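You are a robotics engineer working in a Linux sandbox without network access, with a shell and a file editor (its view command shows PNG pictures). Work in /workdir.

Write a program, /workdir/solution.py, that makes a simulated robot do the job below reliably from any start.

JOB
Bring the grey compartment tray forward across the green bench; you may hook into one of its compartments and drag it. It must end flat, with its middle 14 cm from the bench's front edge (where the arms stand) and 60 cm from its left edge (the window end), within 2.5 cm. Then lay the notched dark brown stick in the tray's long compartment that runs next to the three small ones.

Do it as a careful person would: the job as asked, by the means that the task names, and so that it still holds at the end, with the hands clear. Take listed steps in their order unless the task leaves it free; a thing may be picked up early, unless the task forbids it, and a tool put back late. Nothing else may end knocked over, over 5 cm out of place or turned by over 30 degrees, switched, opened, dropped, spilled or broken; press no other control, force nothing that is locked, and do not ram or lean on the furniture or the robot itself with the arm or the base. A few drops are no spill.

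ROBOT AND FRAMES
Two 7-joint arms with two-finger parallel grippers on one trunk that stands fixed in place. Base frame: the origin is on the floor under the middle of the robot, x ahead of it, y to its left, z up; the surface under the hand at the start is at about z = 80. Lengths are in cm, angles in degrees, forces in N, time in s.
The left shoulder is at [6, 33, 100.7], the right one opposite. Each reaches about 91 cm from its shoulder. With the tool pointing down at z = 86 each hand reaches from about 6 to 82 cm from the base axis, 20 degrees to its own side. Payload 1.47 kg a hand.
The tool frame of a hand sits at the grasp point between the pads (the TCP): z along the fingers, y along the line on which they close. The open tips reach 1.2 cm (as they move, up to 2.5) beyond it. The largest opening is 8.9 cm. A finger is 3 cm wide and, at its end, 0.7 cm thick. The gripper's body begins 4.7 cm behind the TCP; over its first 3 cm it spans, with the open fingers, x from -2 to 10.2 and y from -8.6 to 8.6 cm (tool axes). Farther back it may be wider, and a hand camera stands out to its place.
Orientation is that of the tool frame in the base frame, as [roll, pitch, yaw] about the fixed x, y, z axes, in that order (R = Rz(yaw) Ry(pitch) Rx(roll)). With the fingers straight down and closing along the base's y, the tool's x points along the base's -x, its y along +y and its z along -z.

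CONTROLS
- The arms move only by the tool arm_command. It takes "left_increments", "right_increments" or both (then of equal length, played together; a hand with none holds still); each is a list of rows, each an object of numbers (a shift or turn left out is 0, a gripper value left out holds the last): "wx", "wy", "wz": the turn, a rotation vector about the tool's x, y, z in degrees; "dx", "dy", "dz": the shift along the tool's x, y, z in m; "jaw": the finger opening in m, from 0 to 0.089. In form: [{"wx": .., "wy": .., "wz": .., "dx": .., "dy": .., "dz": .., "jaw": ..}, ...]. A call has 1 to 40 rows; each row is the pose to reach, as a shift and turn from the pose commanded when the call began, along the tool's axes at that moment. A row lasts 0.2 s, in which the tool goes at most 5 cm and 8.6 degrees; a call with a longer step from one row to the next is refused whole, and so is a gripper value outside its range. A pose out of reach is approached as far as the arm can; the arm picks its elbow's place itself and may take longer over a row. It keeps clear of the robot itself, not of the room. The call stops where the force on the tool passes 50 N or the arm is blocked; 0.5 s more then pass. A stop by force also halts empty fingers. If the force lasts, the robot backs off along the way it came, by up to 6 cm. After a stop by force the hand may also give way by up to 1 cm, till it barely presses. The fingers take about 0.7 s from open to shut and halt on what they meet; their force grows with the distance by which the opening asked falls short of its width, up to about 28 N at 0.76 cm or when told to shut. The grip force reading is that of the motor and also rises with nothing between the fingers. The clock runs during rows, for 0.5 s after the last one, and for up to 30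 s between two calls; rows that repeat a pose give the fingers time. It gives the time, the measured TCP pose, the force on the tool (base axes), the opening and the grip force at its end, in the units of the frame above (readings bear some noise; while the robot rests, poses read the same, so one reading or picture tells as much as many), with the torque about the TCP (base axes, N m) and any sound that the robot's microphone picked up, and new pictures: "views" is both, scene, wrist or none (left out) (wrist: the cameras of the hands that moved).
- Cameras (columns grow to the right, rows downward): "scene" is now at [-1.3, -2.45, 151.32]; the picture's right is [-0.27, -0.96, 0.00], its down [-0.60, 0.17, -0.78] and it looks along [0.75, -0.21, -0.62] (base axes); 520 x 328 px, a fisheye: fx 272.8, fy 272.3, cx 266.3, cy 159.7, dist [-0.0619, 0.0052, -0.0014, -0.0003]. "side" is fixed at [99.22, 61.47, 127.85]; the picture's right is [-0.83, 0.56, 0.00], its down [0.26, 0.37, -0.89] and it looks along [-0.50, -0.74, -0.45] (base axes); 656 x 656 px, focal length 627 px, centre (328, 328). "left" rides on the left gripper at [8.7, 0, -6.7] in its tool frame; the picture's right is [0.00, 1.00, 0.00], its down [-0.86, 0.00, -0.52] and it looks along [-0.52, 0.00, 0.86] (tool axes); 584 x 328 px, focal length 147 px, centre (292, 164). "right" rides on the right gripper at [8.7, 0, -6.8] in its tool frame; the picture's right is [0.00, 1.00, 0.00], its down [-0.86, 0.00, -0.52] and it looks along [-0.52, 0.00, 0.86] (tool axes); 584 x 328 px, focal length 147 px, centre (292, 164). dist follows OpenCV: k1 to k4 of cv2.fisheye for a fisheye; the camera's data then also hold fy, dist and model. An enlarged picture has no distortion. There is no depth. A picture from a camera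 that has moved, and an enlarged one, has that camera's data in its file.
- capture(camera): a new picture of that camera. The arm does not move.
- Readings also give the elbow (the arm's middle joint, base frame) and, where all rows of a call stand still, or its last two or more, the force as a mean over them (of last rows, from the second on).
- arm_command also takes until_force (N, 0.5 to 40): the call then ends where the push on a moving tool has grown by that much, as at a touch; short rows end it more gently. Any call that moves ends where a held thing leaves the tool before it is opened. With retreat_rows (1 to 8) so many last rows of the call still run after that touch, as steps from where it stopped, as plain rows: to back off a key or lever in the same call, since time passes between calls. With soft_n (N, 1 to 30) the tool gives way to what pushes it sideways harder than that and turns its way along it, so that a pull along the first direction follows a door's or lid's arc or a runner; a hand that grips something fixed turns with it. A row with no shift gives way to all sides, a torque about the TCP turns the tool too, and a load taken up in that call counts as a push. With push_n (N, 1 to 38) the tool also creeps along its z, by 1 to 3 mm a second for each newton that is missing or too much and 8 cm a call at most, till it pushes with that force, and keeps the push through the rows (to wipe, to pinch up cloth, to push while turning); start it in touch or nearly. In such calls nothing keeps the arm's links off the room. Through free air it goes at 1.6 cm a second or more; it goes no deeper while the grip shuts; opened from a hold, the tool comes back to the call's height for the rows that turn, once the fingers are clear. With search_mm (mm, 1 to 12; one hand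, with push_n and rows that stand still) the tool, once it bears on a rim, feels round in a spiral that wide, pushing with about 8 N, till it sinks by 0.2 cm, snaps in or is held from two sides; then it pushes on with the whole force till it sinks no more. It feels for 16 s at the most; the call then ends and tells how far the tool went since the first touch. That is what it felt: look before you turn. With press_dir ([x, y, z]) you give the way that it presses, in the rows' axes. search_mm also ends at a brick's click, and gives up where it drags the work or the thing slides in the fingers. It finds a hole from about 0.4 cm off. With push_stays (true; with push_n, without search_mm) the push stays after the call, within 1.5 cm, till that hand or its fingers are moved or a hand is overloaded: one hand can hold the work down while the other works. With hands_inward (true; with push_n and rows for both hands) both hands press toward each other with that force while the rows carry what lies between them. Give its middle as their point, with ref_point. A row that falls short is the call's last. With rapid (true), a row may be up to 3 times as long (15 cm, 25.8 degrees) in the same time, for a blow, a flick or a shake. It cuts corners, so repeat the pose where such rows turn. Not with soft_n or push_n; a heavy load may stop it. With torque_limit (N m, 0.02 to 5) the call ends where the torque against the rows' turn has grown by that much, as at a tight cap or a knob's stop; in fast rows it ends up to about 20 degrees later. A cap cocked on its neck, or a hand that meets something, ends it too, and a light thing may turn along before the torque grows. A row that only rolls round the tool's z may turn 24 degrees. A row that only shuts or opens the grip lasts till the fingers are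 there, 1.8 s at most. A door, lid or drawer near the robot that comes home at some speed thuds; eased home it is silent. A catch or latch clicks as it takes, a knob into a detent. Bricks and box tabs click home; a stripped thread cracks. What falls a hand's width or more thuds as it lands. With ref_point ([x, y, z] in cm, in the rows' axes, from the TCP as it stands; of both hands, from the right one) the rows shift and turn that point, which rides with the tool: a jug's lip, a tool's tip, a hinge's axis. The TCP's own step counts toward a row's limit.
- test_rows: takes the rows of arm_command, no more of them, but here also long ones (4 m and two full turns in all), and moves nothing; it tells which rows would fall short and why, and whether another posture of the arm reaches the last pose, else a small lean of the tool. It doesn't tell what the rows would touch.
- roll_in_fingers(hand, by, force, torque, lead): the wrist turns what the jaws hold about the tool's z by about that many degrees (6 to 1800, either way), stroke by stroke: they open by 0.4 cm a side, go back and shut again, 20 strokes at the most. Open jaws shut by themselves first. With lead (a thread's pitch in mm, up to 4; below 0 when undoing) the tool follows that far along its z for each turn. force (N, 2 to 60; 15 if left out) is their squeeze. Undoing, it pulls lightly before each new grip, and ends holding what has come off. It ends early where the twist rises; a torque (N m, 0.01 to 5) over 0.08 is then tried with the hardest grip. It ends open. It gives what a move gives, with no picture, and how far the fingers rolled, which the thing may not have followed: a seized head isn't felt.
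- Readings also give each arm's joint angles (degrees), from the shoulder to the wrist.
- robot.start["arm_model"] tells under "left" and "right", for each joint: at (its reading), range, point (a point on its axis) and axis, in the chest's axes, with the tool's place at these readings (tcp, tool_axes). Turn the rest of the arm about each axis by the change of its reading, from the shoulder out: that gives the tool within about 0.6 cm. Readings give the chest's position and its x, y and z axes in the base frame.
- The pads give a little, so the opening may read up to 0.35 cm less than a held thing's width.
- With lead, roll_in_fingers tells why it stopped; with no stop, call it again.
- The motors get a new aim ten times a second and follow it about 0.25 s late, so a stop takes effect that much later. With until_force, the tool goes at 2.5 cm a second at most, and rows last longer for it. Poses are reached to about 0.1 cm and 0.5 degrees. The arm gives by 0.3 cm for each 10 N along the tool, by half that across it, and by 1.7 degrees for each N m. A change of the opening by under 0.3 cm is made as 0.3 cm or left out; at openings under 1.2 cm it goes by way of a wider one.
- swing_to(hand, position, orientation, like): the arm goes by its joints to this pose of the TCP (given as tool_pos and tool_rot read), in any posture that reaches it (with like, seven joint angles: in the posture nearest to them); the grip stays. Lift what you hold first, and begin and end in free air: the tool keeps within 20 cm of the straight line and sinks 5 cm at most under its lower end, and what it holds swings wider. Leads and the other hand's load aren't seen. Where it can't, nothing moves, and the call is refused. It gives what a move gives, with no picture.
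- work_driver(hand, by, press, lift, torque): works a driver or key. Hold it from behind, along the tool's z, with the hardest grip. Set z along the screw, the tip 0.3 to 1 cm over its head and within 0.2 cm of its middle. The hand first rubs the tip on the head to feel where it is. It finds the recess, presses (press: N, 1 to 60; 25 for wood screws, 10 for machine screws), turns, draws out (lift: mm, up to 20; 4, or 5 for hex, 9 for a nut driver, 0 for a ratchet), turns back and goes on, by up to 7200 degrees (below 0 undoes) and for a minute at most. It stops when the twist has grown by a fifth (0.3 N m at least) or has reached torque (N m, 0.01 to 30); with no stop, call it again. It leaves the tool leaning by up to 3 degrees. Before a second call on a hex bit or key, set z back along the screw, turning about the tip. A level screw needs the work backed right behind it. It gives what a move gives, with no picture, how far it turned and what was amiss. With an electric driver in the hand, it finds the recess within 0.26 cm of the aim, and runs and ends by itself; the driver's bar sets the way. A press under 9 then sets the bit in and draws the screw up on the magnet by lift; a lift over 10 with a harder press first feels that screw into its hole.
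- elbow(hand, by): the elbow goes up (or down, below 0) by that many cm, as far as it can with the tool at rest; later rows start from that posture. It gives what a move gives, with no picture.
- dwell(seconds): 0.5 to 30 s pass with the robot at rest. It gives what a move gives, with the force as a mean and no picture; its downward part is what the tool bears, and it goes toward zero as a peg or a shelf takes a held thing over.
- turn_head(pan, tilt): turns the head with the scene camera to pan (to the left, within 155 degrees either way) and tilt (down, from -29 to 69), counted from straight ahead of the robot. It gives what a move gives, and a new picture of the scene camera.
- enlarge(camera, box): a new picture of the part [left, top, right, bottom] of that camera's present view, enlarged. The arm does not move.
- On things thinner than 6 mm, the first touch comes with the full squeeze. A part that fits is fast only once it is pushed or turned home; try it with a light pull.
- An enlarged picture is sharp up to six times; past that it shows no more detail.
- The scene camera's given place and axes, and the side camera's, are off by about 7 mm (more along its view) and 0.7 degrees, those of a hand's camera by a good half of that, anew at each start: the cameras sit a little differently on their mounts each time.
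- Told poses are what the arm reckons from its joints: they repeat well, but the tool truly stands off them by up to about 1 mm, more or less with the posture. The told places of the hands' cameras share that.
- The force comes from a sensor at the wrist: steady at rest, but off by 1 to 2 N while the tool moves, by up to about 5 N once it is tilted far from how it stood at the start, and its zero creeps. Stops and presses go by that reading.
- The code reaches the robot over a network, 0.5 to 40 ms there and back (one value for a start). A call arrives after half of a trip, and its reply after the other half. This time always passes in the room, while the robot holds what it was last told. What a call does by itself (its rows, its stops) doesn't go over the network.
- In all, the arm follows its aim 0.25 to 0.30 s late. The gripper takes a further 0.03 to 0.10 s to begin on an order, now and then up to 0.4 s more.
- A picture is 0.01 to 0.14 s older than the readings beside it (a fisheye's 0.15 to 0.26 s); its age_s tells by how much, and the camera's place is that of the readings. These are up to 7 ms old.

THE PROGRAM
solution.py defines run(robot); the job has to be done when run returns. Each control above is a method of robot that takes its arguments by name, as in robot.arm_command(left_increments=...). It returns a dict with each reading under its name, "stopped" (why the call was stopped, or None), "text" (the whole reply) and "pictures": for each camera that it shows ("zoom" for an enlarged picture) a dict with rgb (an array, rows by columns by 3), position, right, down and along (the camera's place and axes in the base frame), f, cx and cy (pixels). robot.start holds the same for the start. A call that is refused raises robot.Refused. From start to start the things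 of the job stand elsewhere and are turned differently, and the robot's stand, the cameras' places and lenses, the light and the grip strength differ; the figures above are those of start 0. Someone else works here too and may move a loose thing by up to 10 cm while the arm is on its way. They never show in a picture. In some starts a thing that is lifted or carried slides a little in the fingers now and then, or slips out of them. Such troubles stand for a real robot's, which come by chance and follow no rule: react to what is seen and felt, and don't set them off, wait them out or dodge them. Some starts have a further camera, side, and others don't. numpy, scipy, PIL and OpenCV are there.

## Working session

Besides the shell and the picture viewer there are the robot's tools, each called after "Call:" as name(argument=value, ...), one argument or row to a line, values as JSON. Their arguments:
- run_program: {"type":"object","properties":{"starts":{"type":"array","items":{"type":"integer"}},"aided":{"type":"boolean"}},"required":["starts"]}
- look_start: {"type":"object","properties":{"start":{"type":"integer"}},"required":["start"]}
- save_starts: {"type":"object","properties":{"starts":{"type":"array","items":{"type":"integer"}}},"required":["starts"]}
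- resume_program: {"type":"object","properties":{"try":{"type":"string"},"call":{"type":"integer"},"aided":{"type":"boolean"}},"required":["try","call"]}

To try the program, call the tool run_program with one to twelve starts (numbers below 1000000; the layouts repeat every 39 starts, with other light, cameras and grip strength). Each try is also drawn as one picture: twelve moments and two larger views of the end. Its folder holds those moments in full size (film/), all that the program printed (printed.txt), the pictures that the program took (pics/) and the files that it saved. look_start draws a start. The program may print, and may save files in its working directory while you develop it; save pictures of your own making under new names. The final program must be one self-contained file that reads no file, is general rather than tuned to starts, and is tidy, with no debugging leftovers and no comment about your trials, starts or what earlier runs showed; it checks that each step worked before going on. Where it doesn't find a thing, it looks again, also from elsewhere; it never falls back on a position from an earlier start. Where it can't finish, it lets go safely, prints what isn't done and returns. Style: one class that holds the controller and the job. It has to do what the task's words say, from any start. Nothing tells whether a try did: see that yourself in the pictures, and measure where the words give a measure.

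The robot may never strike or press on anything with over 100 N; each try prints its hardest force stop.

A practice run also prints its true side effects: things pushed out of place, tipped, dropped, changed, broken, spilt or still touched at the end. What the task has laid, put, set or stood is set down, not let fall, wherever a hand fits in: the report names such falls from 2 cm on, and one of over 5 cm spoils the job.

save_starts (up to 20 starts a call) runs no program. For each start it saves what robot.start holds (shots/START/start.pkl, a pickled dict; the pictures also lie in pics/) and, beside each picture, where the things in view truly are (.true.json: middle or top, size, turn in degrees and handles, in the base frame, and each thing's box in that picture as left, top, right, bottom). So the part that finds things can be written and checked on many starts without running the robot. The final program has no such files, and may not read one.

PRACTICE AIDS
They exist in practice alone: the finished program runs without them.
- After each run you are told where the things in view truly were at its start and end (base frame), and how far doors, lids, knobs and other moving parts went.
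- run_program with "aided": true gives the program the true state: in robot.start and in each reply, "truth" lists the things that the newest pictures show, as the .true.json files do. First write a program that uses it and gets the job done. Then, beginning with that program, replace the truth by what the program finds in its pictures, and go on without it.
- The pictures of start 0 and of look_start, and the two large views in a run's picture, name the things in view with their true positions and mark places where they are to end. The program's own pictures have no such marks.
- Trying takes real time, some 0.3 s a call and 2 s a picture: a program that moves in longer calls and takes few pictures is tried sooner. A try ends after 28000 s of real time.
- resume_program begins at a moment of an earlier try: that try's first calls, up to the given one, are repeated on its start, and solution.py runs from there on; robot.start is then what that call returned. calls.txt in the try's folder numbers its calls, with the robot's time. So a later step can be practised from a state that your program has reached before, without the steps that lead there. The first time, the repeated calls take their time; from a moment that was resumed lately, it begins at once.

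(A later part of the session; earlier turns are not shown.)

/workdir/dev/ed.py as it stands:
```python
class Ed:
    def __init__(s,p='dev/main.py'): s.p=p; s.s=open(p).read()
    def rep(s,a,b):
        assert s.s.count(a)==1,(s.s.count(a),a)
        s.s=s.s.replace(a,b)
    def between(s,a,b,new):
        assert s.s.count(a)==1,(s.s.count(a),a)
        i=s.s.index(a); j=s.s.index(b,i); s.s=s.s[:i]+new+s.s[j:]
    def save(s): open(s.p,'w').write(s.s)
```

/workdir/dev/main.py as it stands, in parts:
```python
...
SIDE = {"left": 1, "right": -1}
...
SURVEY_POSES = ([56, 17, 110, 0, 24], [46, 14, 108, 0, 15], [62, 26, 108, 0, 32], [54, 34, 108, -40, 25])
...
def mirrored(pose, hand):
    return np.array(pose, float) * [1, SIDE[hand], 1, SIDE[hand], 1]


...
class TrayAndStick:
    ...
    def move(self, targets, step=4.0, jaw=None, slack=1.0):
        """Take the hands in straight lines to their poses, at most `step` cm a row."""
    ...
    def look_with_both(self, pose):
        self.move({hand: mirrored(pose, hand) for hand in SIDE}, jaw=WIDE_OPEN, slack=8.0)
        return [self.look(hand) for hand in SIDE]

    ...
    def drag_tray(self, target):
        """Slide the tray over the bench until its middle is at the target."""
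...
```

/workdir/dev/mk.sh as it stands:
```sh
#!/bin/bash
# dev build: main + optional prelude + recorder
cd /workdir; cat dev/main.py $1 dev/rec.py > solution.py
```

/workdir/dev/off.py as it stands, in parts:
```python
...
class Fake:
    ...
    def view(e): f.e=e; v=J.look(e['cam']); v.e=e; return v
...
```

Call:
run_program(
  starts=[5,44,78,80,81,82,84,85,86,87,88,96],
  aided=true,
)

```text
start 5: the program ran to its end; ended at 59 s after 45 calls; force stops 0; side effects: none; picture: runs/013_start5/film.png
truly, at the start (base frame, cm): drawer tray middle [75.3, 5.4, 81.7], turned -90.0 degrees; green bench front strip top [50.5, 5.0, 80.0], turned -90.0 degrees; notched wooden stick middle [53.1, -5.1, 80.9], turned -110.0 degrees; tray top [76.7, 5.4, 80.4], turned -90.0 degrees; lolly stick middle [65.3, 47.5, 80.1], turned -92.0 degrees
truly, at the end (base frame, cm): drawer tray middle [50.9, 20.2, 81.8], turned -90.0 degrees; green bench front strip top [50.5, 5.0, 80.0], turned -90.0 degrees; notched wooden stick middle [52.2, 17.1, 81.3], turned 180.0 degrees; tray top [52.3, 20.1, 80.4], turned -90.0 degrees; wired motor middle [72.5, -17.3, 80.8], turned 90.0 degrees; sawn pine block middle [75.0, -33.5, 81.0], turned 5.0 degrees; wood offcut middle [68.0, -39.0, 80.5], turned -75.0 degrees; battery box switch middle [82.6, -25.0, 83.0], slid to -0.0 (shut 0.0, open 0.8); black push-in terminal middle [80.7, -24.1, 80.9], turned to 0.0 degrees (shut 0.0, open 90.0); red push-in terminal middle [80.7, -25.9, 80.9], turned to 0.0 degrees (shut 0.0, open 90.0); rechargeable block battery middle [85.0, -25.0, 83.8], turned -90.0 degrees; battery box middle [83.9, -25.0, 81.3], turned -90.0 degrees; hot glue stick middle [74.6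, 41.5, 80.3], turned 177.0 degrees; hot glue stick middle [72.9, 43.1, 80.3], turned -171.0 degrees; lolly stick middle [65.3, 47.5, 80.1], turned -92.0 degrees; hot glue stick middle [76.7, 42.0, 80.3], turned 4.0 degrees
truly, parts that move: black push-in terminal turns from 0 (shut) to 90 (open) degrees: 0 at the start, 0 to 0 on the way, 0 at the end; battery box switch slides from 0 (shut) to 8 (open) mm: -0 at the start, -0 to -0 on the way, -0 at the end; red push-in terminal turns from 0 (shut) to 90 (open) degrees: 0 at the start, 0 to 0 on the way, 0 at the end; glue gun trigger slides from 0 (shut) to 12 (open) mm: -0 at the start, -0 to -0 on the way, -0 at the end
Done: the tray stands 0.1 cm from its place and the stick lies in it.
clock 59.3 calls 46 cpu 3.8

start 44: the program ran to its end; ended at 67 s after 52 calls; force stops 0; side effects: none; picture: runs/013_start44/film.png
truly, at the start (base frame, cm): drawer tray middle [75.3, 5.4, 81.7], turned -90.0 degrees; green bench front strip top [50.5, 5.0, 80.0], turned -90.0 degrees; notched wooden stick middle [53.1, -5.1, 80.9], turned -110.0 degrees; tray top [76.7, 5.4, 80.4], turned -90.0 degrees; wired motor middle [72.5, -17.3, 80.8], turned 90.0 degrees; wood offcut middle [68.0, -39.0, 80.5], turned -75.0 degrees; sawn pine block middle [75.0, -33.5, 81.0], turned 5.0 degrees; black push-in terminal middle [80.7, -24.1, 80.9], turned to 0.0 degrees (shut 0.0, open 90.0)
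truly, at the end (base frame, cm): drawer tray middle [51.0, 19.8, 81.8], turned -90.0 degrees; green bench front strip top [50.5, 5.0, 80.0], turned -90.0 degrees; notched wooden stick middle [52.4, 16.9, 81.3], turned 180.0 degrees; tray top [52.4, 19.8, 80.4], turned -90.0 degrees; wired motor middle [72.5, -17.3, 80.8], turned 90.0 degrees; sawn pine block middle [75.0, -33.5, 81.0], turned 5.0 degrees; wood offcut middle [68.0, -39.0, 80.5], turned -75.0 degrees; battery box switch middle [82.5, -25.0, 83.0], slid to -0.0 (shut 0.0, open 0.8); black push-in terminal middle [80.7, -24.1, 80.9], turned to 0.0 degrees (shut 0.0, open 90.0); rechargeable block battery middle [85.0, -25.0, 83.8], turned -90.0 degrees; battery box middle [83.8, -25.0, 81.3], turned -90.0 degrees; hot glue stick middle [74.7, 41.5, 80.3], turned 177.0 degrees; hot glue stick middle [72.9, 43.1, 80.3], turned -171.0 degrees; lolly stick middle [65.3, 47.5, 80.1], turned -92.0 degrees; hot glue stick middle [76.7, 42.0, 80.3], turned 4.0 degrees; wood offcut middle [66.5, -48.0, 80.5], turned -35.0 degrees
truly, parts that move: black push-in terminal turns from 0 (shut) to 90 (open) degrees: 0 at the start, 0 to 0 on the way, 0 at the end; battery box switch slides from 0 (shut) to 8 (open) mm: -0 at the start, -0 to -0 on the way, -0 at the end; red push-in terminal turns from 0 (shut) to 90 (open) degrees: 0 at the start, 0 to 0 on the way, 0 at the end; glue gun trigger slides from 0 (shut) to 12 (open) mm: -0 at the start, -0 to -0 on the way, -0 at the end
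Done: the tray stands 0.0 cm from its place and the stick lies in it.
clock 67.1 calls 53 cpu 4.1

start 78: the program ran to its end; ended at 71 s after 52 calls; force stops 0; side effects: none; picture: runs/013_start78/film.png
truly, at the start (base frame, cm): drawer tray middle [80.7, 5.8, 81.7], turned -90.0 degrees; green bench front strip top [50.5, 0.0, 80.0], turned -90.0 degrees; notched wooden stick middle [61.5, -20.8, 80.9], turned -113.0 degrees; tray top [82.1, 5.8, 80.4], turned -90.0 degrees
truly, at the end (base frame, cm): drawer tray middle [50.8, 15.1, 81.8], turned -90.0 degrees; green bench front strip top [50.5, 0.0, 80.0], turned -90.0 degrees; notched wooden stick middle [51.9, 12.1, 81.3], turned 179.0 degrees; tray top [52.1, 15.1, 80.4], turned -90.0 degrees; white motor lead middle [71.4, -25.3, 80.9]; wired motor middle [72.5, -22.3, 80.8], turned 90.0 degrees; blue motor lead middle [73.3, -25.6, 80.9]; hot glue stick middle [74.7, 36.5, 80.3], turned 177.0 degrees; hot glue stick middle [72.9, 38.1, 80.3], turned -171.0 degrees; black push-in terminal middle [80.7, -29.1, 80.9], turned to 0.0 degrees (shut 0.0, open 90.0); battery box switch middle [82.5, -30.0, 83.0], slid to -0.0 (shut 0.0, open 0.8); lolly stick middle [65.3, 42.5, 80.1], turned -92.0 degrees; red push-in terminal middle [80.7, -30.9, 80.9], turned to 0.0 degrees (shut 0.0, open 90.0); sawn pine block middle [75.0, -38.5, 81.0], turned 5.0 degrees; rechargeable block battery middle [85.0, -30.0, 83.8], turned -90.0 degrees; hot glue stick middle [76.7, 37.0, 80.3], turned 4.0 degrees
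truly, parts that move: black push-in terminal turns from 0 (shut) to 90 (open) degrees: 0 at the start, 0 to 0 on the way, 0 at the end; red push-in terminal turns from 0 (shut) to 90 (open) degrees: 0 at the start, 0 to 0 on the way, 0 at the end; battery box switch slides from 0 (shut) to 8 (open) mm: -0 at the start, -0 to -0 on the way, -0 at the end; glue gun trigger slides from 0 (shut) to 12 (open) mm: -0 at the start, -0 to -0 on the way, -0 at the end; glue gun switch slides from 0 (shut) to 8 (open) mm: 8 at the start, 8 to 8 on the way, 8 at the end
Done: the tray stands 0.4 cm from its place and the stick lies in it.
clock 70.6 calls 53 cpu 4.3

start 80: the program ran to its end; ended at 63 s after 45 calls; force stops 0; side effects: none; picture: runs/013_start80/film.png
truly, at the start (base frame, cm): drawer tray middle [68.9, 7.9, 81.7], turned -90.0 degrees; green bench front strip top [40.5, 5.0, 80.0], turned -90.0 degrees; notched wooden stick middle [50.8, -17.0, 80.9], turned 178.0 degrees; tray top [70.3, 7.9, 80.4], turned -90.0 degrees; wired motor middle [62.5, -17.3, 80.8], turned 90.0 degrees; wood offcut middle [58.0, -39.0, 80.5], turned -75.0 degrees; sawn pine block middle [65.0, -33.5, 81.0], turned 5.0 degrees; battery box switch middle [72.5, -25.0, 83.0], slid to -0.0 (shut 0.0, open 0.8); lolly stick middle [55.3, 47.5, 80.1], turned -92.0 degrees; rechargeable block battery middle [75.0, -25.0, 83.8], turned -90.0 degrees; hot glue stick middle [62.9, 43.1, 80.3], turned -171.0 degrees; battery box middle [73.8, -25.0, 81.3], turned -90.0 degrees; hot glue stick middle [64.7, 41.5, 80.3], turned 177.0 degrees; lolly stick middle [57.5, 49.0, 80.1], turned -87.0 degrees; hot glue stick middle [66.7, 42.0, 80.3], turned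 4.0 degrees; wood offcut middle [56.5, -48.0, 80.5], turned -35.0 degrees
truly, at the end (base frame, cm): drawer tray middle [40.6, 19.6, 81.8], turned -90.0 degrees; green bench front strip top [40.5, 5.0, 80.0], turned -90.0 degrees; notched wooden stick middle [42.0, 16.9, 81.3], turned -179.0 degrees; tray top [41.9, 19.6, 80.4], turned -90.0 degrees; wired motor middle [62.5, -17.3, 80.8], turned 90.0 degrees; battery box switch middle [72.5, -25.0, 83.0], slid to -0.0 (shut 0.0, open 0.8); rechargeable block battery middle [75.0, -25.0, 83.8], turned -90.0 degrees; sawn pine block middle [65.0, -33.5, 81.0], turned 5.0 degrees; battery box middle [73.8, -25.0, 81.3], turned -90.0 degrees; wood offcut middle [58.0, -39.0, 80.5], turned -75.0 degrees; push-on toy wheel middle [92.1, -10.4, 105.5], turned -90.0 degrees; spare motor middle [93.2, 13.0, 105.9], turned 88.0 degrees; aa battery middle [93.7, -16.7, 113.6], turned 0.0 degrees; aa battery middle [93.7, -19.2, 113.6], turned 0.0 degrees; push-on toy wheel middle [92.1, -6.4, 105.5], turned -90.0 degrees; bottle top middle [92.2, 4.3, 113.5], turned -90.0 degrees
truly, parts that move: battery box switch slides from 0 (shut) to 8 (open) mm: -0 at the start, -0 to -0 on the way, -0 at the end; red push-in terminal turns from 0 (shut) to 90 (open) degrees: 0 at the start, 0 to 0 on the way, 0 at the end; glue gun trigger slides from 0 (shut) to 12 (open) mm: -0 at the start, -0 to -0 on the way, -0 at the end; black push-in terminal turns from 0 (shut) to 90 (open) degrees: 0 at the start, 0 to 0 on the way, 0 at the end; wired motor shaft turns from 0 (shut) to 360 (open) degrees: 0 at the start, 0 to 0 on the way, 0 at the end
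Done: the tray stands 0.4 cm from its place and the stick lies in it.
clock 63.0 calls 46 cpu 4.0

start 81: the program ran to its end; ended at 69 s after 50 calls; force stops 0; side effects: none; picture: runs/013_start81/film.png
truly, at the start (base frame, cm): drawer tray middle [74.2, 2.8, 81.7], turned -90.0 degrees; green bench front strip top [45.5, 5.0, 80.0], turned -90.0 degrees; notched wooden stick middle [49.3, 0.9, 80.9], turned 117.0 degrees; tray top [75.6, 2.8, 80.4], turned -90.0 degrees; wired motor middle [67.5, -17.3, 80.8], turned 90.0 degrees; lolly stick middle [60.3, 47.5, 80.1], turned -92.0 degrees; hot glue stick middle [67.9, 43.1, 80.3], turned -171.0 degrees; lolly stick middle [62.5, 49.0, 80.1], turned -87.0 degrees; hot glue stick middle [69.7, 41.5, 80.3], turned 177.0 degrees; wood offcut middle [63.0, -39.0, 80.5], turned -75.0 degrees; sawn pine block middle [70.0, -33.5, 81.0], turned 5.0 degrees; hot glue stick middle [71.7, 42.0, 80.3], turned 4.0 degrees; battery box switch middle [77.5, -25.0, 83.0], slid to -0.0 (shut 0.0, open 0.8); rechargeable block battery middle [80.0, -25.0, 83.8], turned -90.0 degrees; battery box middle [78.8, -25.0, 81.3], turned -90.0 degrees; wood offcut middle [61.5, -48.0, 80.5], turned -35.0 degrees
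truly, at the end (base frame, cm): drawer tray middle [46.2, 19.8, 81.8], turned -90.0 degrees; green bench front strip top [45.5, 5.0, 80.0], turned -90.0 degrees; notched wooden stick middle [47.5, 16.8, 81.3], turned -180.0 degrees; tray top [47.6, 19.8, 80.4], turned -90.0 degrees; wired motor middle [67.5, -17.3, 80.8], turned 90.0 degrees; battery box switch middle [77.5, -25.0, 83.0], slid to -0.0 (shut 0.0, open 0.8); sawn pine block middle [70.0, -33.5, 81.0], turned 5.0 degrees; rechargeable block battery middle [80.0, -25.0, 83.8], turned -90.0 degrees; wood offcut middle [63.0, -39.0, 80.5], turned -75.0 degrees; battery box middle [78.8, -25.0, 81.3], turned -90.0 degrees; hot glue stick middle [69.7, 41.5, 80.3], turned 177.0 degrees; hot glue stick middle [67.9, 43.1, 80.3], turned -171.0 degrees; push-on toy wheel middle [97.1, -10.4, 105.5], turned -90.0 degrees; hot glue stick middle [71.7, 42.0, 80.3], turned 4.0 degrees; spare motor middle [98.2, 13.0, 105.9], turned 88.0 degrees; push-on toy wheel middle [97.1, -6.4, 105.5], turned -90.0 degrees
truly, parts that move: battery box switch slides from 0 (shut) to 8 (open) mm: -0 at the start, -0 to -0 on the way, -0 at the end; black push-in terminal turns from 0 (shut) to 90 (open) degrees: 0 at the start, 0 to 0 on the way, 0 at the end; red push-in terminal turns from 0 (shut) to 90 (open) degrees: 0 at the start, 0 to 0 on the way, 0 at the end; wired motor shaft turns from 0 (shut) to 360 (open) degrees: 0 at the start, 0 to 0 on the way, 0 at the end
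Done: the tray stands 0.2 cm from its place and the stick lies in it.
clock 68.7 calls 51 cpu 4.6

start 82: the program ran to its end; ended at 73 s after 52 calls; force stops 0; side effects: none; picture: runs/013_start82/film.png
truly, at the start (base frame, cm): drawer tray middle [80.4, 4.7, 81.7], turned -90.0 degrees; green bench front strip top [50.5, -5.0, 80.0], turned -90.0 degrees; notched wooden stick middle [56.3, -19.9, 80.9], turned -124.0 degrees; tray top [81.8, 4.7, 80.4], turned -90.0 degrees
truly, at the end (base frame, cm): drawer tray middle [50.8, 9.8, 81.8], turned -90.0 degrees; green bench front strip top [50.5, -5.0, 80.0], turned -90.0 degrees; notched wooden stick middle [52.0, 6.7, 81.3], turned 180.0 degrees; tray top [52.2, 9.8, 80.4], turned -90.0 degrees; wired motor middle [72.5, -27.3, 80.8], turned 90.0 degrees; white motor lead middle [71.4, -30.2, 80.9]; blue motor lead middle [73.3, -30.6, 80.9]; lolly stick middle [65.3, 37.5, 80.1], turned -92.0 degrees; hot glue stick middle [72.9, 33.1, 80.3], turned -171.0 degrees; hot glue stick middle [74.6, 31.5, 80.3], turned 177.0 degrees; lolly stick middle [67.5, 39.0, 80.1], turned -87.0 degrees; hot glue stick middle [76.7, 32.0, 80.3], turned 4.0 degrees; black push-in terminal middle [80.7, -34.1, 80.9], turned to 0.0 degrees (shut 0.0, open 90.0); battery box switch middle [82.6, -35.0, 83.0], slid to -0.0 (shut 0.0, open 0.8); red push-in terminal middle [80.7, -35.9, 80.9], turned to 0.0 degrees (shut 0.0, open 90.0); rechargeable block battery middle [85.0, -35.0, 83.8], turned -90.0 degrees
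truly, parts that move: black push-in terminal turns from 0 (shut) to 90 (open) degrees: 0 at the start, 0 to 0 on the way, 0 at the end; red push-in terminal turns from 0 (shut) to 90 (open) degrees: 0 at the start, 0 to 0 on the way, 0 at the end; battery box switch slides from 0 (shut) to 8 (open) mm: -0 at the start, -0 to -0 on the way, -0 at the end; glue gun trigger slides from 0 (shut) to 12 (open) mm: -0 at the start, -0 to -0 on the way, -0 at the end; glue gun switch slides from 0 (shut) to 8 (open) mm: 8 at the start, 8 to 8 on the way, 8 at the end
Done: the tray stands 0.2 cm from its place and the stick lies in it.
clock 72.6 calls 53 cpu 4.1

start 84: the program ran to its end; ended at 63 s after 49 calls; force stops 0; side effects: none; picture: runs/013_start84/film.png
truly, at the start (base frame, cm): drawer tray middle [69.4, 3.7, 81.7], turned -90.0 degrees; green bench front strip top [50.5, -5.0, 80.0], turned -90.0 degrees; notched wooden stick middle [62.6, -15.5, 80.9], turned 106.0 degrees; tray top [70.8, 3.7, 80.4], turned -90.0 degrees
truly, at the end (base frame, cm): drawer tray middle [51.0, 9.8, 81.8], turned -90.0 degrees; green bench front strip top [50.5, -5.0, 80.0], turned -90.0 degrees; notched wooden stick middle [52.5, 2.1, 81.3], turned 180.0 degrees; tray top [52.4, 9.8, 80.4], turned -90.0 degrees; wired motor middle [72.5, -27.3, 80.8], turned 90.0 degrees; lolly stick middle [65.3, 37.5, 80.1], turned -92.0 degrees; hot glue stick middle [72.9, 33.1, 80.3], turned -171.0 degrees; hot glue stick middle [74.7, 31.5, 80.3], turned 177.0 degrees; lolly stick middle [67.5, 39.0, 80.1], turned -87.0 degrees; hot glue stick middle [76.7, 32.0, 80.3], turned 4.0 degrees; black push-in terminal middle [80.7, -34.1, 80.9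], turned to 0.0 degrees (shut 0.0, open 90.0); battery box switch middle [82.5, -35.0, 83.0], slid to -0.0 (shut 0.0, open 0.8); red push-in terminal middle [80.7, -35.9, 80.9], turned to 0.0 degrees (shut 0.0, open 90.0); rechargeable block battery middle [85.0, -35.0, 83.8], turned -90.0 degrees; hot glue stick middle [85.0, 33.1, 82.0], turned 0.0 degrees; sawn pine block middle [75.0, -43.5, 81.0], turned 5.0 degrees
truly, parts that move: red push-in terminal turns from 0 (shut) to 90 (open) degrees: 0 at the start, 0 to 0 on the way, 0 at the end; black push-in terminal turns from 0 (shut) to 90 (open) degrees: 0 at the start, 0 to 0 on the way, 0 at the end; battery box switch slides from 0 (shut) to 8 (open) mm: -0 at the start, -0 to -0 on the way, -0 at the end; glue gun trigger slides from 0 (shut) to 12 (open) mm: -0 at the start, -0 to -0 on the way, -0 at the end; glue gun switch slides from 0 (shut) to 8 (open) mm: 8 at the start, 8 to 8 on the way, 8 at the end; wired motor shaft turns from 0 (shut) to 360 (open) degrees: 0 at the start, 0 to 0 on the way, 0 at the end
Looking again: the stick slipped out of the fingers.
Done: the tray stands 0.1 cm from its place and the stick lies in it.
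clock 63.1 calls 50 cpu 4.1

start 85: the program ran to its end; ended at 61 s after 45 calls; force stops 0; side effects: none; picture: runs/013_start85/film.png
truly, at the start (base frame, cm): drawer tray middle [73.0, 1.9, 81.7], turned -90.0 degrees; green bench front strip top [50.5, 0.0, 80.0], turned -90.0 degrees; notched wooden stick middle [46.7, -9.6, 80.9], turned -105.0 degrees; tray top [74.4, 1.9, 80.4], turned -90.0 degrees; white motor lead middle [71.4, -25.3, 80.9]; white motor lead end middle [70.2, -27.9, 80.1], turned 26.0 degrees; wired motor middle [72.5, -22.3, 80.8], turned 90.0 degrees; lolly stick middle [65.3, 42.5, 80.1], turned -92.0 degrees; blue motor lead middle [73.3, -25.6, 80.9]; lolly stick middle [67.5, 44.0, 80.1], turned -87.0 degrees; hot glue stick middle [72.9, 38.1, 80.3], turned -171.0 degrees; hot glue stick middle [74.7, 36.5, 80.3], turned 177.0 degrees
truly, at the end (base frame, cm): drawer tray middle [51.2, 14.7, 81.8], turned -90.0 degrees; green bench front strip top [50.5, 0.0, 80.0], turned -90.0 degrees; notched wooden stick middle [52.6, 11.7, 81.3], turned 179.0 degrees; tray top [52.5, 14.7, 80.4], turned -90.0 degrees; white motor lead middle [71.4, -25.3, 80.9]; wired motor middle [72.5, -22.3, 80.8], turned 90.0 degrees; white motor lead end middle [70.2, -27.9, 80.1], turned 26.0 degrees; blue motor lead middle [73.3, -25.6, 80.9]; black push-in terminal middle [80.7, -29.1, 80.9], turned to 0.0 degrees (shut 0.0, open 90.0); battery box switch middle [82.5, -30.0, 83.0], slid to -0.0 (shut 0.0, open 0.8); hot glue stick middle [74.7, 36.5, 80.3], turned 177.0 degrees; hot glue stick middle [72.9, 38.1, 80.3], turned -171.0 degrees; lolly stick middle [65.3, 42.5, 80.1], turned -92.0 degrees; red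 push-in terminal middle [80.7, -30.9, 80.9], turned to 0.0 degrees (shut 0.0, open 90.0); sawn pine block middle [75.0, -38.5, 81.0], turned 5.0 degrees; rechargeable block battery middle [85.0, -30.0, 83.8], turned -90.0 degrees
truly, parts that move: red push-in terminal turns from 0 (shut) to 90 (open) degrees: 0 at the start, 0 to 0 on the way, 0 at the end; black push-in terminal turns from 0 (shut) to 90 (open) degrees: 0 at the start, 0 to 0 on the way, 0 at the end; battery box switch slides from 0 (shut) to 8 (open) mm: -0 at the start, -0 to -0 on the way, -0 at the end; glue gun trigger slides from 0 (shut) to 12 (open) mm: -0 at the start, -0 to -0 on the way, -0 at the end
Done: the tray stands 0.1 cm from its place and the stick lies in it.
clock 60.7 calls 46 cpu 3.8

start 86: the program ran to its end; ended at 66 s after 48 calls; force stops 0; side effects: none; picture: runs/013_start86/film.png
truly, at the start (base frame, cm): drawer tray middle [74.2, 8.2, 81.7], turned -90.0 degrees; green bench front strip top [45.5, 0.0, 80.0], turned -90.0 degrees; notched wooden stick middle [52.9, -15.8, 80.9], turned 68.0 degrees; tray top [75.6, 8.2, 80.4], turned -90.0 degrees; wired motor middle [67.5, -22.3, 80.8], turned 90.0 degrees; lolly stick middle [60.3, 42.5, 80.1], turned -92.0 degrees; lolly stick middle [62.5, 44.0, 80.1], turned -87.0 degrees; wood offcut middle [63.0, -44.0, 80.5], turned -75.0 degrees; sawn pine block middle [70.0, -38.5, 81.0], turned 5.0 degrees; black push-in terminal middle [75.7, -29.1, 80.9], turned to 0.0 degrees (shut 0.0, open 90.0); hot glue stick middle [67.9, 38.1, 80.3], turned -171.0 degrees; hot glue stick middle [69.7, 36.5, 80.3], turned 177.0 degrees; rechargeable block battery middle [80.0, -30.0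, 83.8], turned -90.0 degrees
truly, at the end (base frame, cm): drawer tray middle [46.4, 15.0, 81.8], turned -90.0 degrees; green bench front strip top [45.5, 0.0, 80.0], turned -90.0 degrees; notched wooden stick middle [47.7, 12.3, 81.3], turned -1.0 degrees; tray top [47.7, 15.0, 80.4], turned -90.0 degrees; wired motor middle [67.5, -22.3, 80.8], turned 90.0 degrees; battery box switch middle [77.5, -30.0, 83.0], slid to -0.0 (shut 0.0, open 0.8); black push-in terminal middle [75.7, -29.1, 80.9], turned to 0.0 degrees (shut 0.0, open 90.0); rechargeable block battery middle [80.0, -30.0, 83.8], turned -90.0 degrees; red push-in terminal middle [75.7, -30.9, 80.9], turned to 0.0 degrees (shut 0.0, open 90.0); hot glue stick middle [69.7, 36.5, 80.3], turned 177.0 degrees; hot glue stick middle [67.9, 38.1, 80.3], turned -171.0 degrees; sawn pine block middle [70.0, -38.5, 81.0], turned 5.0 degrees; battery box middle [78.8, -30.0, 81.3], turned -90.0 degrees; hot glue stick middle [71.7, 37.0, 80.3], turned 4.0 degrees; lolly stick middle [60.3, 42.5, 80.1], turned -92.0 degrees; wood offcut middle [63.0, -44.0, 80.5], turned -75.0 degrees
truly, parts that move: black push-in terminal turns from 0 (shut) to 90 (open) degrees: 0 at the start, 0 to 0 on the way, 0 at the end; red push-in terminal turns from 0 (shut) to 90 (open) degrees: 0 at the start, 0 to 0 on the way, 0 at the end; battery box switch slides from 0 (shut) to 8 (open) mm: -0 at the start, -0 to -0 on the way, -0 at the end; glue gun trigger slides from 0 (shut) to 12 (open) mm: -0 at the start, -0 to -0 on the way, -0 at the end; glue gun switch slides from 0 (shut) to 8 (open) mm: 8 at the start, 8 to 8 on the way, 8 at the end
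Done: the tray stands 0.3 cm from its place and the stick lies in it.
clock 66.3 calls 49 cpu 4.3

start 87: the program ran to its end; ended at 60 s after 45 calls; force stops 0; side effects: none; picture: runs/013_start87/film.png
truly, at the start (base frame, cm): drawer tray middle [61.6, -1.2, 81.7], turned -90.0 degrees; green bench front strip top [40.5, 0.0, 80.0], turned -90.0 degrees; notched wooden stick middle [44.8, -9.8, 80.9], turned -60.0 degrees; tray top [63.0, -1.2, 80.4], turned -90.0 degrees; wired motor middle [62.5, -22.3, 80.8], turned 90.0 degrees; lolly stick middle [55.3, 42.5, 80.1], turned -92.0 degrees; hot glue stick middle [62.9, 38.1, 80.3], turned -171.0 degrees; black push-in terminal middle [70.7, -29.1, 80.9], turned to 0.0 degrees (shut 0.0, open 90.0); hot glue stick middle [64.7, 36.5, 80.3], turned 177.0 degrees; sawn pine block middle [65.0, -38.5, 81.0], turned 5.0 degrees; battery box switch middle [72.5, -30.0, 83.0], slid to -0.0 (shut 0.0, open 0.8); lolly stick middle [57.5, 44.0, 80.1], turned -87.0 degrees; wood offcut middle [58.0, -44.0, 80.5], turned -75.0 degrees; hot glue stick middle [66.7, 37.0, 80.3], turned 4.0 degrees; rechargeable block battery middle [75.0, -30.0, 83.8], turned -90.0 degrees; battery box middle [73.8, -30.0, 81.3], turned -90.0 degrees
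truly, at the end (base frame, cm): drawer tray middle [40.6, 14.7, 81.8], turned -90.0 degrees; green bench front strip top [40.5, 0.0, 80.0], turned -90.0 degrees; notched wooden stick middle [41.9, 11.8, 81.3], turned -1.0 degrees; tray top [42.0, 14.7, 80.4], turned -90.0 degrees; wired motor middle [62.5, -22.3, 80.8], turned 90.0 degrees; battery box switch middle [72.5, -30.0, 83.0], slid to -0.0 (shut 0.0, open 0.8); black push-in terminal middle [70.7, -29.1, 80.9], turned to 0.0 degrees (shut 0.0, open 90.0); rechargeable block battery middle [75.0, -30.0, 83.8], turned -90.0 degrees; battery box middle [73.8, -30.0, 81.3], turned -90.0 degrees; push-on toy wheel middle [92.1, -15.4, 105.5], turned -90.0 degrees; hot glue stick middle [64.7, 36.5, 80.3], turned 177.0 degrees; push-on toy wheel middle [92.1, -11.4, 105.5], turned -90.0 degrees; sawn pine block middle [65.0, -38.5, 81.0], turned 5.0 degrees; hot glue stick middle [62.9, 38.1, 80.3], turned -171.0 degrees; hot glue stick middle [66.7, 37.0, 80.3], turned 4.0 degrees; aa battery middle [93.7, -21.7, 113.6], turned 0.0 degrees
truly, parts that move: black push-in terminal turns from 0 (shut) to 90 (open) degrees: 0 at the start, 0 to 0 on the way, 0 at the end; battery box switch slides from 0 (shut) to 8 (open) mm: -0 at the start, -0 to -0 on the way, -0 at the end; red push-in terminal turns from 0 (shut) to 90 (open) degrees: 0 at the start, 0 to 0 on the way, 0 at the end; glue gun trigger slides from 0 (shut) to 12 (open) mm: -0 at the start, -0 to -0 on the way, -0 at the end
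Done: the tray stands 0.2 cm from its place and the stick lies in it.
clock 60.3 calls 46 cpu 3.8

start 88: the program ran to its end; ended at 76 s after 58 calls; force stops 0; side effects: none; picture: runs/013_start88/film.png
truly, at the start (base frame, cm): drawer tray middle [70.3, -4.1, 81.7], turned -90.0 degrees; green bench front strip top [45.5, -5.0, 80.0], turned -90.0 degrees; notched wooden stick middle [52.5, -16.3, 80.9], turned 127.0 degrees; tray top [71.7, -4.1, 80.4], turned -90.0 degrees; white motor lead middle [66.4, -30.3, 80.9]; wired motor middle [67.5, -27.3, 80.8], turned 90.0 degrees; blue motor lead middle [68.3, -30.6, 80.9]; lolly stick middle [60.3, 37.5, 80.1], turned -92.0 degrees; hot glue stick middle [67.9, 33.1, 80.3], turned -171.0 degrees; hot glue stick middle [69.7, 31.5, 80.3], turned 177.0 degrees; lolly stick middle [62.5, 39.0, 80.1], turned -87.0 degrees; hot glue stick middle [71.7, 32.0, 80.3], turned 4.0 degrees; wood offcut middle [63.0, -49.0, 80.5], turned -75.0 degrees; sawn pine block middle [70.0, -43.5, 81.0], turned 5.0 degrees; black push-in terminal middle [75.7, -34.1, 80.9], turned to 0.0 degrees (shut 0.0, open 90.0); battery box switch middle [77.5, -35.0, 83.0], slid to -0.0 (shut 0.0, open 0.8)
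truly, at the end (base frame, cm): drawer tray middle [46.2, 9.7, 81.8], turned -90.0 degrees; green bench front strip top [45.5, -5.0, 80.0], turned -90.0 degrees; notched wooden stick middle [47.5, 7.0, 81.3], turned -179.0 degrees; tray top [47.5, 9.7, 80.4], turned -90.0 degrees; wired motor middle [67.5, -27.3, 80.8], turned 90.0 degrees; white motor lead middle [66.4, -30.3, 80.9]; blue motor lead middle [68.3, -30.6, 80.9]; hot glue stick middle [69.7, 31.5, 80.3], turned 177.0 degrees; hot glue stick middle [67.9, 33.1, 80.3], turned -171.0 degrees; lolly stick middle [60.3, 37.5, 80.1], turned -92.0 degrees; hot glue stick middle [71.7, 32.0, 80.3], turned 4.0 degrees; lolly stick middle [62.5, 39.0, 80.1], turned -87.0 degrees; battery box switch middle [77.5, -35.0, 83.0], slid to -0.0 (shut 0.0, open 0.8); black push-in terminal middle [75.7, -34.1, 80.9], turned to 0.0 degrees (shut 0.0, open 90.0); rechargeable block battery middle [80.0, -35.0, 83.8], turned -90.0 degrees; red push-in terminal middle [75.7, -35.9, 80.9], turned to 0.0 degrees (shut 0.0, open 90.0)
truly, parts that move: black push-in terminal turns from 0 (shut) to 90 (open) degrees: 0 at the start, 0 to 0 on the way, 0 at the end; battery box switch slides from 0 (shut) to 8 (open) mm: -0 at the start, -0 to -0 on the way, -0 at the end; red push-in terminal turns from 0 (shut) to 90 (open) degrees: 0 at the start, 0 to 0 on the way, 0 at the end; wired motor shaft turns from 0 (shut) to 360 (open) degrees: 0 at the start, 0 to 0 on the way, 0 at the end; glue gun trigger slides from 0 (shut) to 12 (open) mm: -0 at the start, -0 to -0 on the way, -0 at the end
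Done: the tray stands 0.2 cm from its place and the stick lies in it.
clock 76.0 calls 59 cpu 4.5

start 96: the program ran to its end; ended at 59 s after 45 calls; force stops 0; side effects: none; picture: runs/013_start96/film.png
truly, at the start (base frame, cm): drawer tray middle [78.9, 1.8, 81.7], turned -90.0 degrees; green bench front strip top [50.5, 0.0, 80.0], turned -90.0 degrees; notched wooden stick middle [57.0, -26.1, 80.9], turned 17.0 degrees; tray top [80.3, 1.8, 80.4], turned -90.0 degrees; white motor lead middle [71.4, -25.3, 80.9]; lolly stick middle [65.3, 42.5, 80.1], turned -92.0 degrees; wired motor middle [72.5, -22.3, 80.8], turned 90.0 degrees; blue motor lead middle [73.3, -25.6, 80.9]; hot glue stick middle [72.9, 38.1, 80.3], turned -171.0 degrees; lolly stick middle [67.5, 44.0, 80.1], turned -87.0 degrees; hot glue stick middle [74.7, 36.5, 80.3], turned 177.0 degrees; wood offcut middle [68.0, -44.0, 80.5], turned -75.0 degrees
truly, at the end (base frame, cm): drawer tray middle [51.1, 14.9, 81.8], turned -90.0 degrees; green bench front strip top [50.5, 0.0, 80.0], turned -90.0 degrees; notched wooden stick middle [52.4, 12.0, 81.3], turned 0.0 degrees; tray top [52.4, 14.9, 80.4], turned -90.0 degrees; white motor lead middle [71.4, -25.3, 80.9]; wired motor middle [72.5, -22.3, 80.8], turned 90.0 degrees; blue motor lead middle [73.3, -25.6, 80.9]; black push-in terminal middle [80.7, -29.1, 80.9], turned to 0.0 degrees (shut 0.0, open 90.0); battery box switch middle [82.5, -30.0, 83.0], slid to -0.0 (shut 0.0, open 0.8); hot glue stick middle [74.7, 36.5, 80.3], turned 177.0 degrees; hot glue stick middle [72.9, 38.1, 80.3], turned -171.0 degrees; lolly stick middle [65.3, 42.5, 80.1], turned -92.0 degrees; red push-in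 terminal middle [80.7, -30.9, 80.9], turned to 0.0 degrees (shut 0.0, open 90.0); sawn pine block middle [75.0, -38.5, 81.0], turned 5.0 degrees; rechargeable block battery middle [85.0, -30.0, 83.8], turned -90.0 degrees; hot glue stick middle [76.7, 37.0, 80.3], turned 4.0 degrees
truly, parts that move: black push-in terminal turns from 0 (shut) to 90 (open) degrees: 0 at the start, 0 to 0 on the way, 0 at the end; red push-in terminal turns from 0 (shut) to 90 (open) degrees: 0 at the start, 0 to 0 on the way, 0 at the end; battery box switch slides from 0 (shut) to 8 (open) mm: -0 at the start, -0 to -0 on the way, -0 at the end; glue gun trigger slides from 0 (shut) to 12 (open) mm: -0 at the start, -0 to -0 on the way, -0 at the end; wired motor shaft turns from 0 (shut) to 360 (open) degrees: 0 at the start, 0 to 0 on the way, 0 at the end
Looking again: the stick slipped out of the fingers.
Done: the tray stands 0.0 cm from its place and the stick lies in it.
clock 58.7 calls 46 cpu 3.8
```

```bash
cd /workdir; python3 dev/ana.py 013 | cut -c1-260; python3 dev/trace.py 013_start96 36 46 | cut -c1-190; python3 dev/trace.py 013_start84 38 50 | cut -c1-190
```

```text
013_start5 46 surveys 3 miss 0.2 stick [ 1.3 -3.1] z81.3 terr 0.12@18 serr 0.11@44 | layl@83.24
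013_start44 53 surveys 3 miss 0.2 stick [ 1.4 -2.9] z81.3 terr 0.18@27 serr 0.38@51 |  tray moved [ 4.2 -4.4] in 14..15(move<take_divider<dr);  tray moved [ 0.7 -0.8] in 15..16(feel_to<take_divider); STOP16(feel_to<take_divider<d) as far along as the tool got;
013_start78 53 surveys 3 miss 0.2 stick [ 1.1 -3. ] z81.3 terr 0.18@44 serr 0.28@51 |  tray moved [3.6 4.6] in 14..15(move<take_divider<dr); STOP16(feel_to<take_divider<d) as far along as the tool got; layr@83.11
013_start80 46 surveys 3 miss 0.6 stick [ 1.4 -2.7] z81.3 terr 0.29@44 serr 0.13@44 | layr@83.33
013_start81 51 surveys 4 miss 0.3 stick [ 1.3 -3. ] z81.3 terr 0.19@14 serr 0.14@32 | layl@83.05
013_start82 53 surveys 3 miss 0.3 stick [ 1.2 -3.1] z81.3 terr 0.32@44 serr 0.39@51 |  tray moved [-5.9 -1.8] in 14..15(move<take_divider<dr);  tray moved [-2.9 -0.9] in 15..16(feel_to<take_divider); STOP16(feel_to<take_divider<d) as far along as the tool got;
013_start84 50 surveys 3 miss 0.2 stick [ 1.5 -7.7] z81.3 terr 0.11@11 serr 0.39@48 |  tray moved [-3.4  6.7] in 14..15(move<take_divider<dr); STOP16(feel_to<take_divider<d) as far along as the tool got; STOP43(move<lay_in_tray) pose is now the measured one
013_start85 46 surveys 3 miss 0.4 stick [ 1.4 -3. ] z81.3 terr 0.14@20 serr 0.16@44 | layl@83.09
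013_start86 49 surveys 3 miss 0.4 stick [ 1.3 -2.7] z81.3 terr 0.20@47 serr 0.34@47 |  tray moved [-4.8 -4.6] in 11..12(move<approach<take_d);  tray moved [-0.6 -0.6] in 12..13(set_jaw<take_divider); layr@83.16
013_start87 46 surveys 3 miss 0.5 stick [ 1.3 -2.9] z81.3 terr 0.32@44 serr 0.23@44 | layr@83.13
013_start88 59 surveys 3 miss 0.4 stick [ 1.3 -2.7] z81.3 terr 0.24@50 serr 0.35@40 | stick moved [-2.2  7.5] in 29..30(move<pick_stick); stick moved [-0.5  1.9] in 30..31(feel_to<pick_stick); layr@83.14
013_start96 46 surveys 3 miss 0.1 stick [ 1.3 -2.9] z81.3 terr 0.16@11 serr 0.11@29 | layr@85.71
36 50 mv move<lay_in_tray r[52.5 11.9 87.2 90.   0.3] g2.0
37 0 PIC lay_in_tray right tray=[51.  14.9  0.3] true[51.1 14.9 81.8],0,0
38 51 mv move<lay_in_tray r[52.4 12.  87.2 90.5 -0.3] g2.0
39 52 mv feel_to<set_down<lay_in_tray r[52.4 12.  85.7 90.5 -0.3] g0.0 STOP stopped in row 6 (right hand): the held 
40 54 mv set_jaw<let_go r[52.3 11.9 85.7 90.4 -0.3] g2.0
41 55 mv move<rise<let_go r[52.3 11.9 91.2 90.5 -0.4] g2.0
42 59 mv move<survey l[ 56.   17.  110.    0.1  23.9] g8.9 r[ 56.  -17.  110.   -0.1  24.2] g8.9
43 0 PIC survey left
44 0 PIC survey right tray=[51.  14.9  0.3] true[51.1 14.9 81.8],0,0 stick=[ 52.4  12.1  80.9 -87.7   0. ] true[52.4 12.  81.3],90,0
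45 0 mv end 
38 49 mv feel_to<pick_stick r[ 62.8 -15.5  82.7  16.   -0.1] g4.5
39 0 PIC stick_between_fingers<pick_stick right
40 50 mv set_jaw<pick_stick r[ 62.8 -15.5  82.7  16.   -0.1] g2.0
41 52 mv move<lift_stick<pick_stick r[ 62.8 -15.6  87.2  16.1  -0.1] g2.0
42 55 mv move<lay_in_tray r[52.4 -8.4 87.2 90.  -0. ] g2.0
43 57 mv move<lay_in_tray r[52.4  6.8 87.1 90.  -0. ] g0.0 STOP stopped in row 8 (right hand): the held 
44 58 mv set_jaw<let_go r[52.4  6.8 87.2 90.   0. ] g2.0
45 60 mv move<rise<let_go r[52.4  6.8 91.2 90.   0. ] g2.0
46 63 mv move<survey l[ 56.   17.  110.    0.   23.8] g8.9 r[ 56.1 -17.1 110.1  -0.1  23.8] g8.9
47 0 PIC survey left
48 0 PIC survey right tray=[51.1  9.8 -0.2] true[51.   9.8 81.8],0,0 stick=[ 52.5   1.7  80.9 -92.2   0. ] true[52.5  2.1 81.3],270,0
49 0 mv end 
```

```bash
cd /workdir; awk 'length>120{print FILENAME": "FNR": "length}' dev/main.py; python3 -m pyflakes dev/main.py 2>&1 | head; python3 - <<'E'
import re,ast
s=open('/workdir/dev/main.py').read()
t=ast.parse(s)
names=[n.id for a in t.body if isinstance(a,ast.Assign) for x in a.targets for n in ast.walk(x) if isinstance(n,ast.Name)]
names+=[n.name for n in ast.walk(t) if isinstance(n,ast.FunctionDef)]
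print([n for n in names if len(re.findall(r'\b'+n+r'\b',s))<2])
E
```

```text
dev/main.py: 537: 122
python3.13: No module named pyflakes
['__init__']
```

View /workdir/runs/013_start82/film.png

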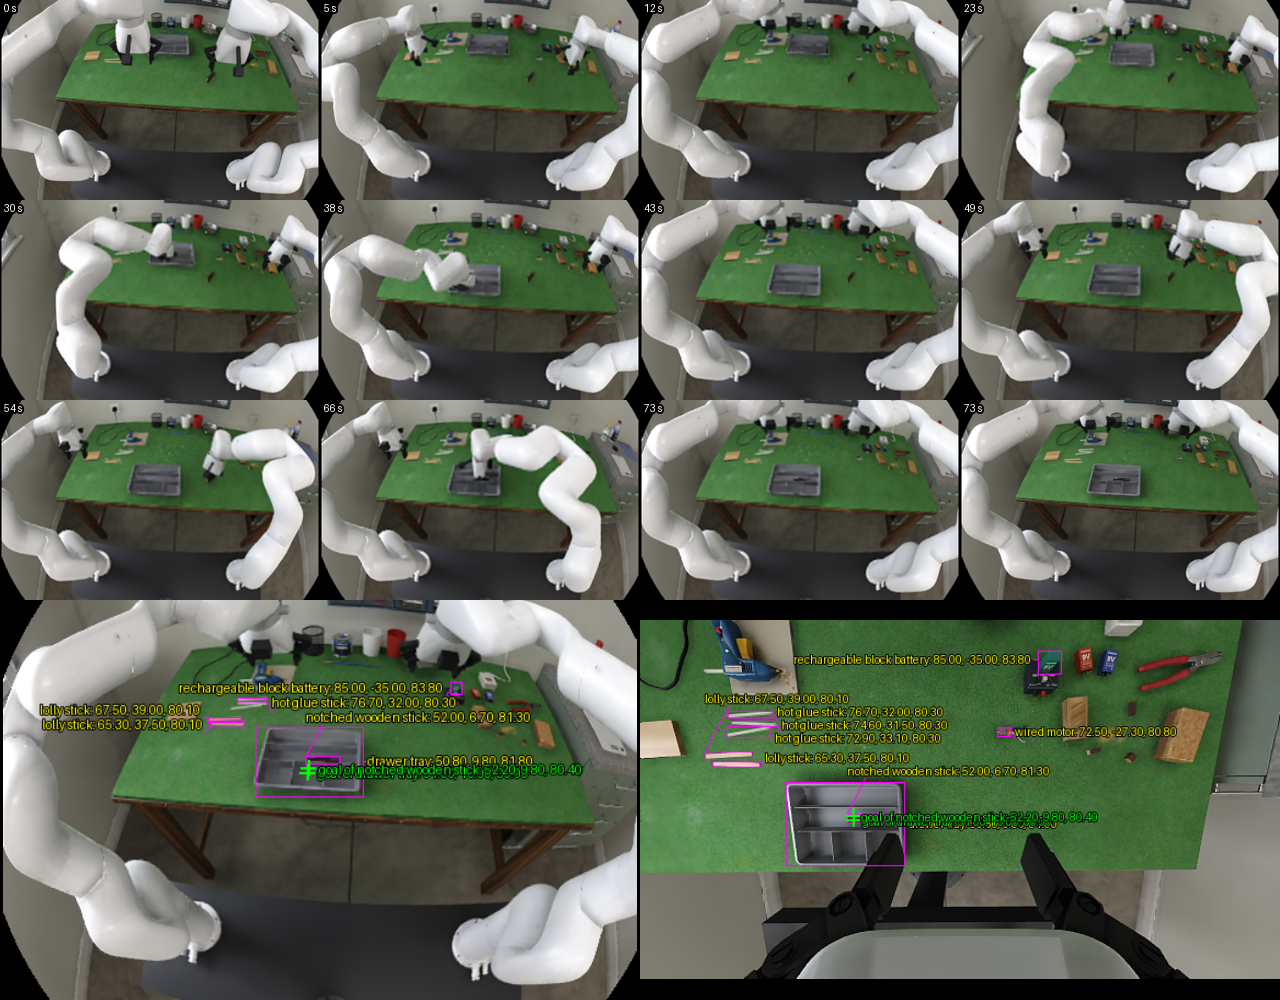

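```bash
cd /workdir; python3 - <<'E'
import sys; sys.path.insert(0,'dev')
from ed import Ed
e=Ed()
e.rep("""        likeness = np.select([brown & (view.lightness < 1.0), solid & (view.redness < 0.38), ~view.seen], [1.0, 0.4, 0.2])
""","""        likeness = np.select([brown & (view.lightness < 1.0), solid & (view.redness < 0.38), ~view.seen],
                             [1.0, 0.4, 0.2])
""")
e.rep("""        self.look_with_both(SURVEY_POSES[0])
        self.drag_tray(target)
""","""        self.move({hand: mirrored(SURVEY_POSES[0], hand) for hand in SIDE}, slack=8.0)
        self.drag_tray(target)
""")
e.save()
E
dev/mk.sh; python3 -c "print([(k+39*n) for k,n in zip((1,3,11,12,13,14,15,16,17,19,0,8),range(101,2000,137))])"
```

```text
[3940, 9285, 14636, 19980, 25324, 30668, 36012, 41356, 46700, 52045, 57369, 62720]
```

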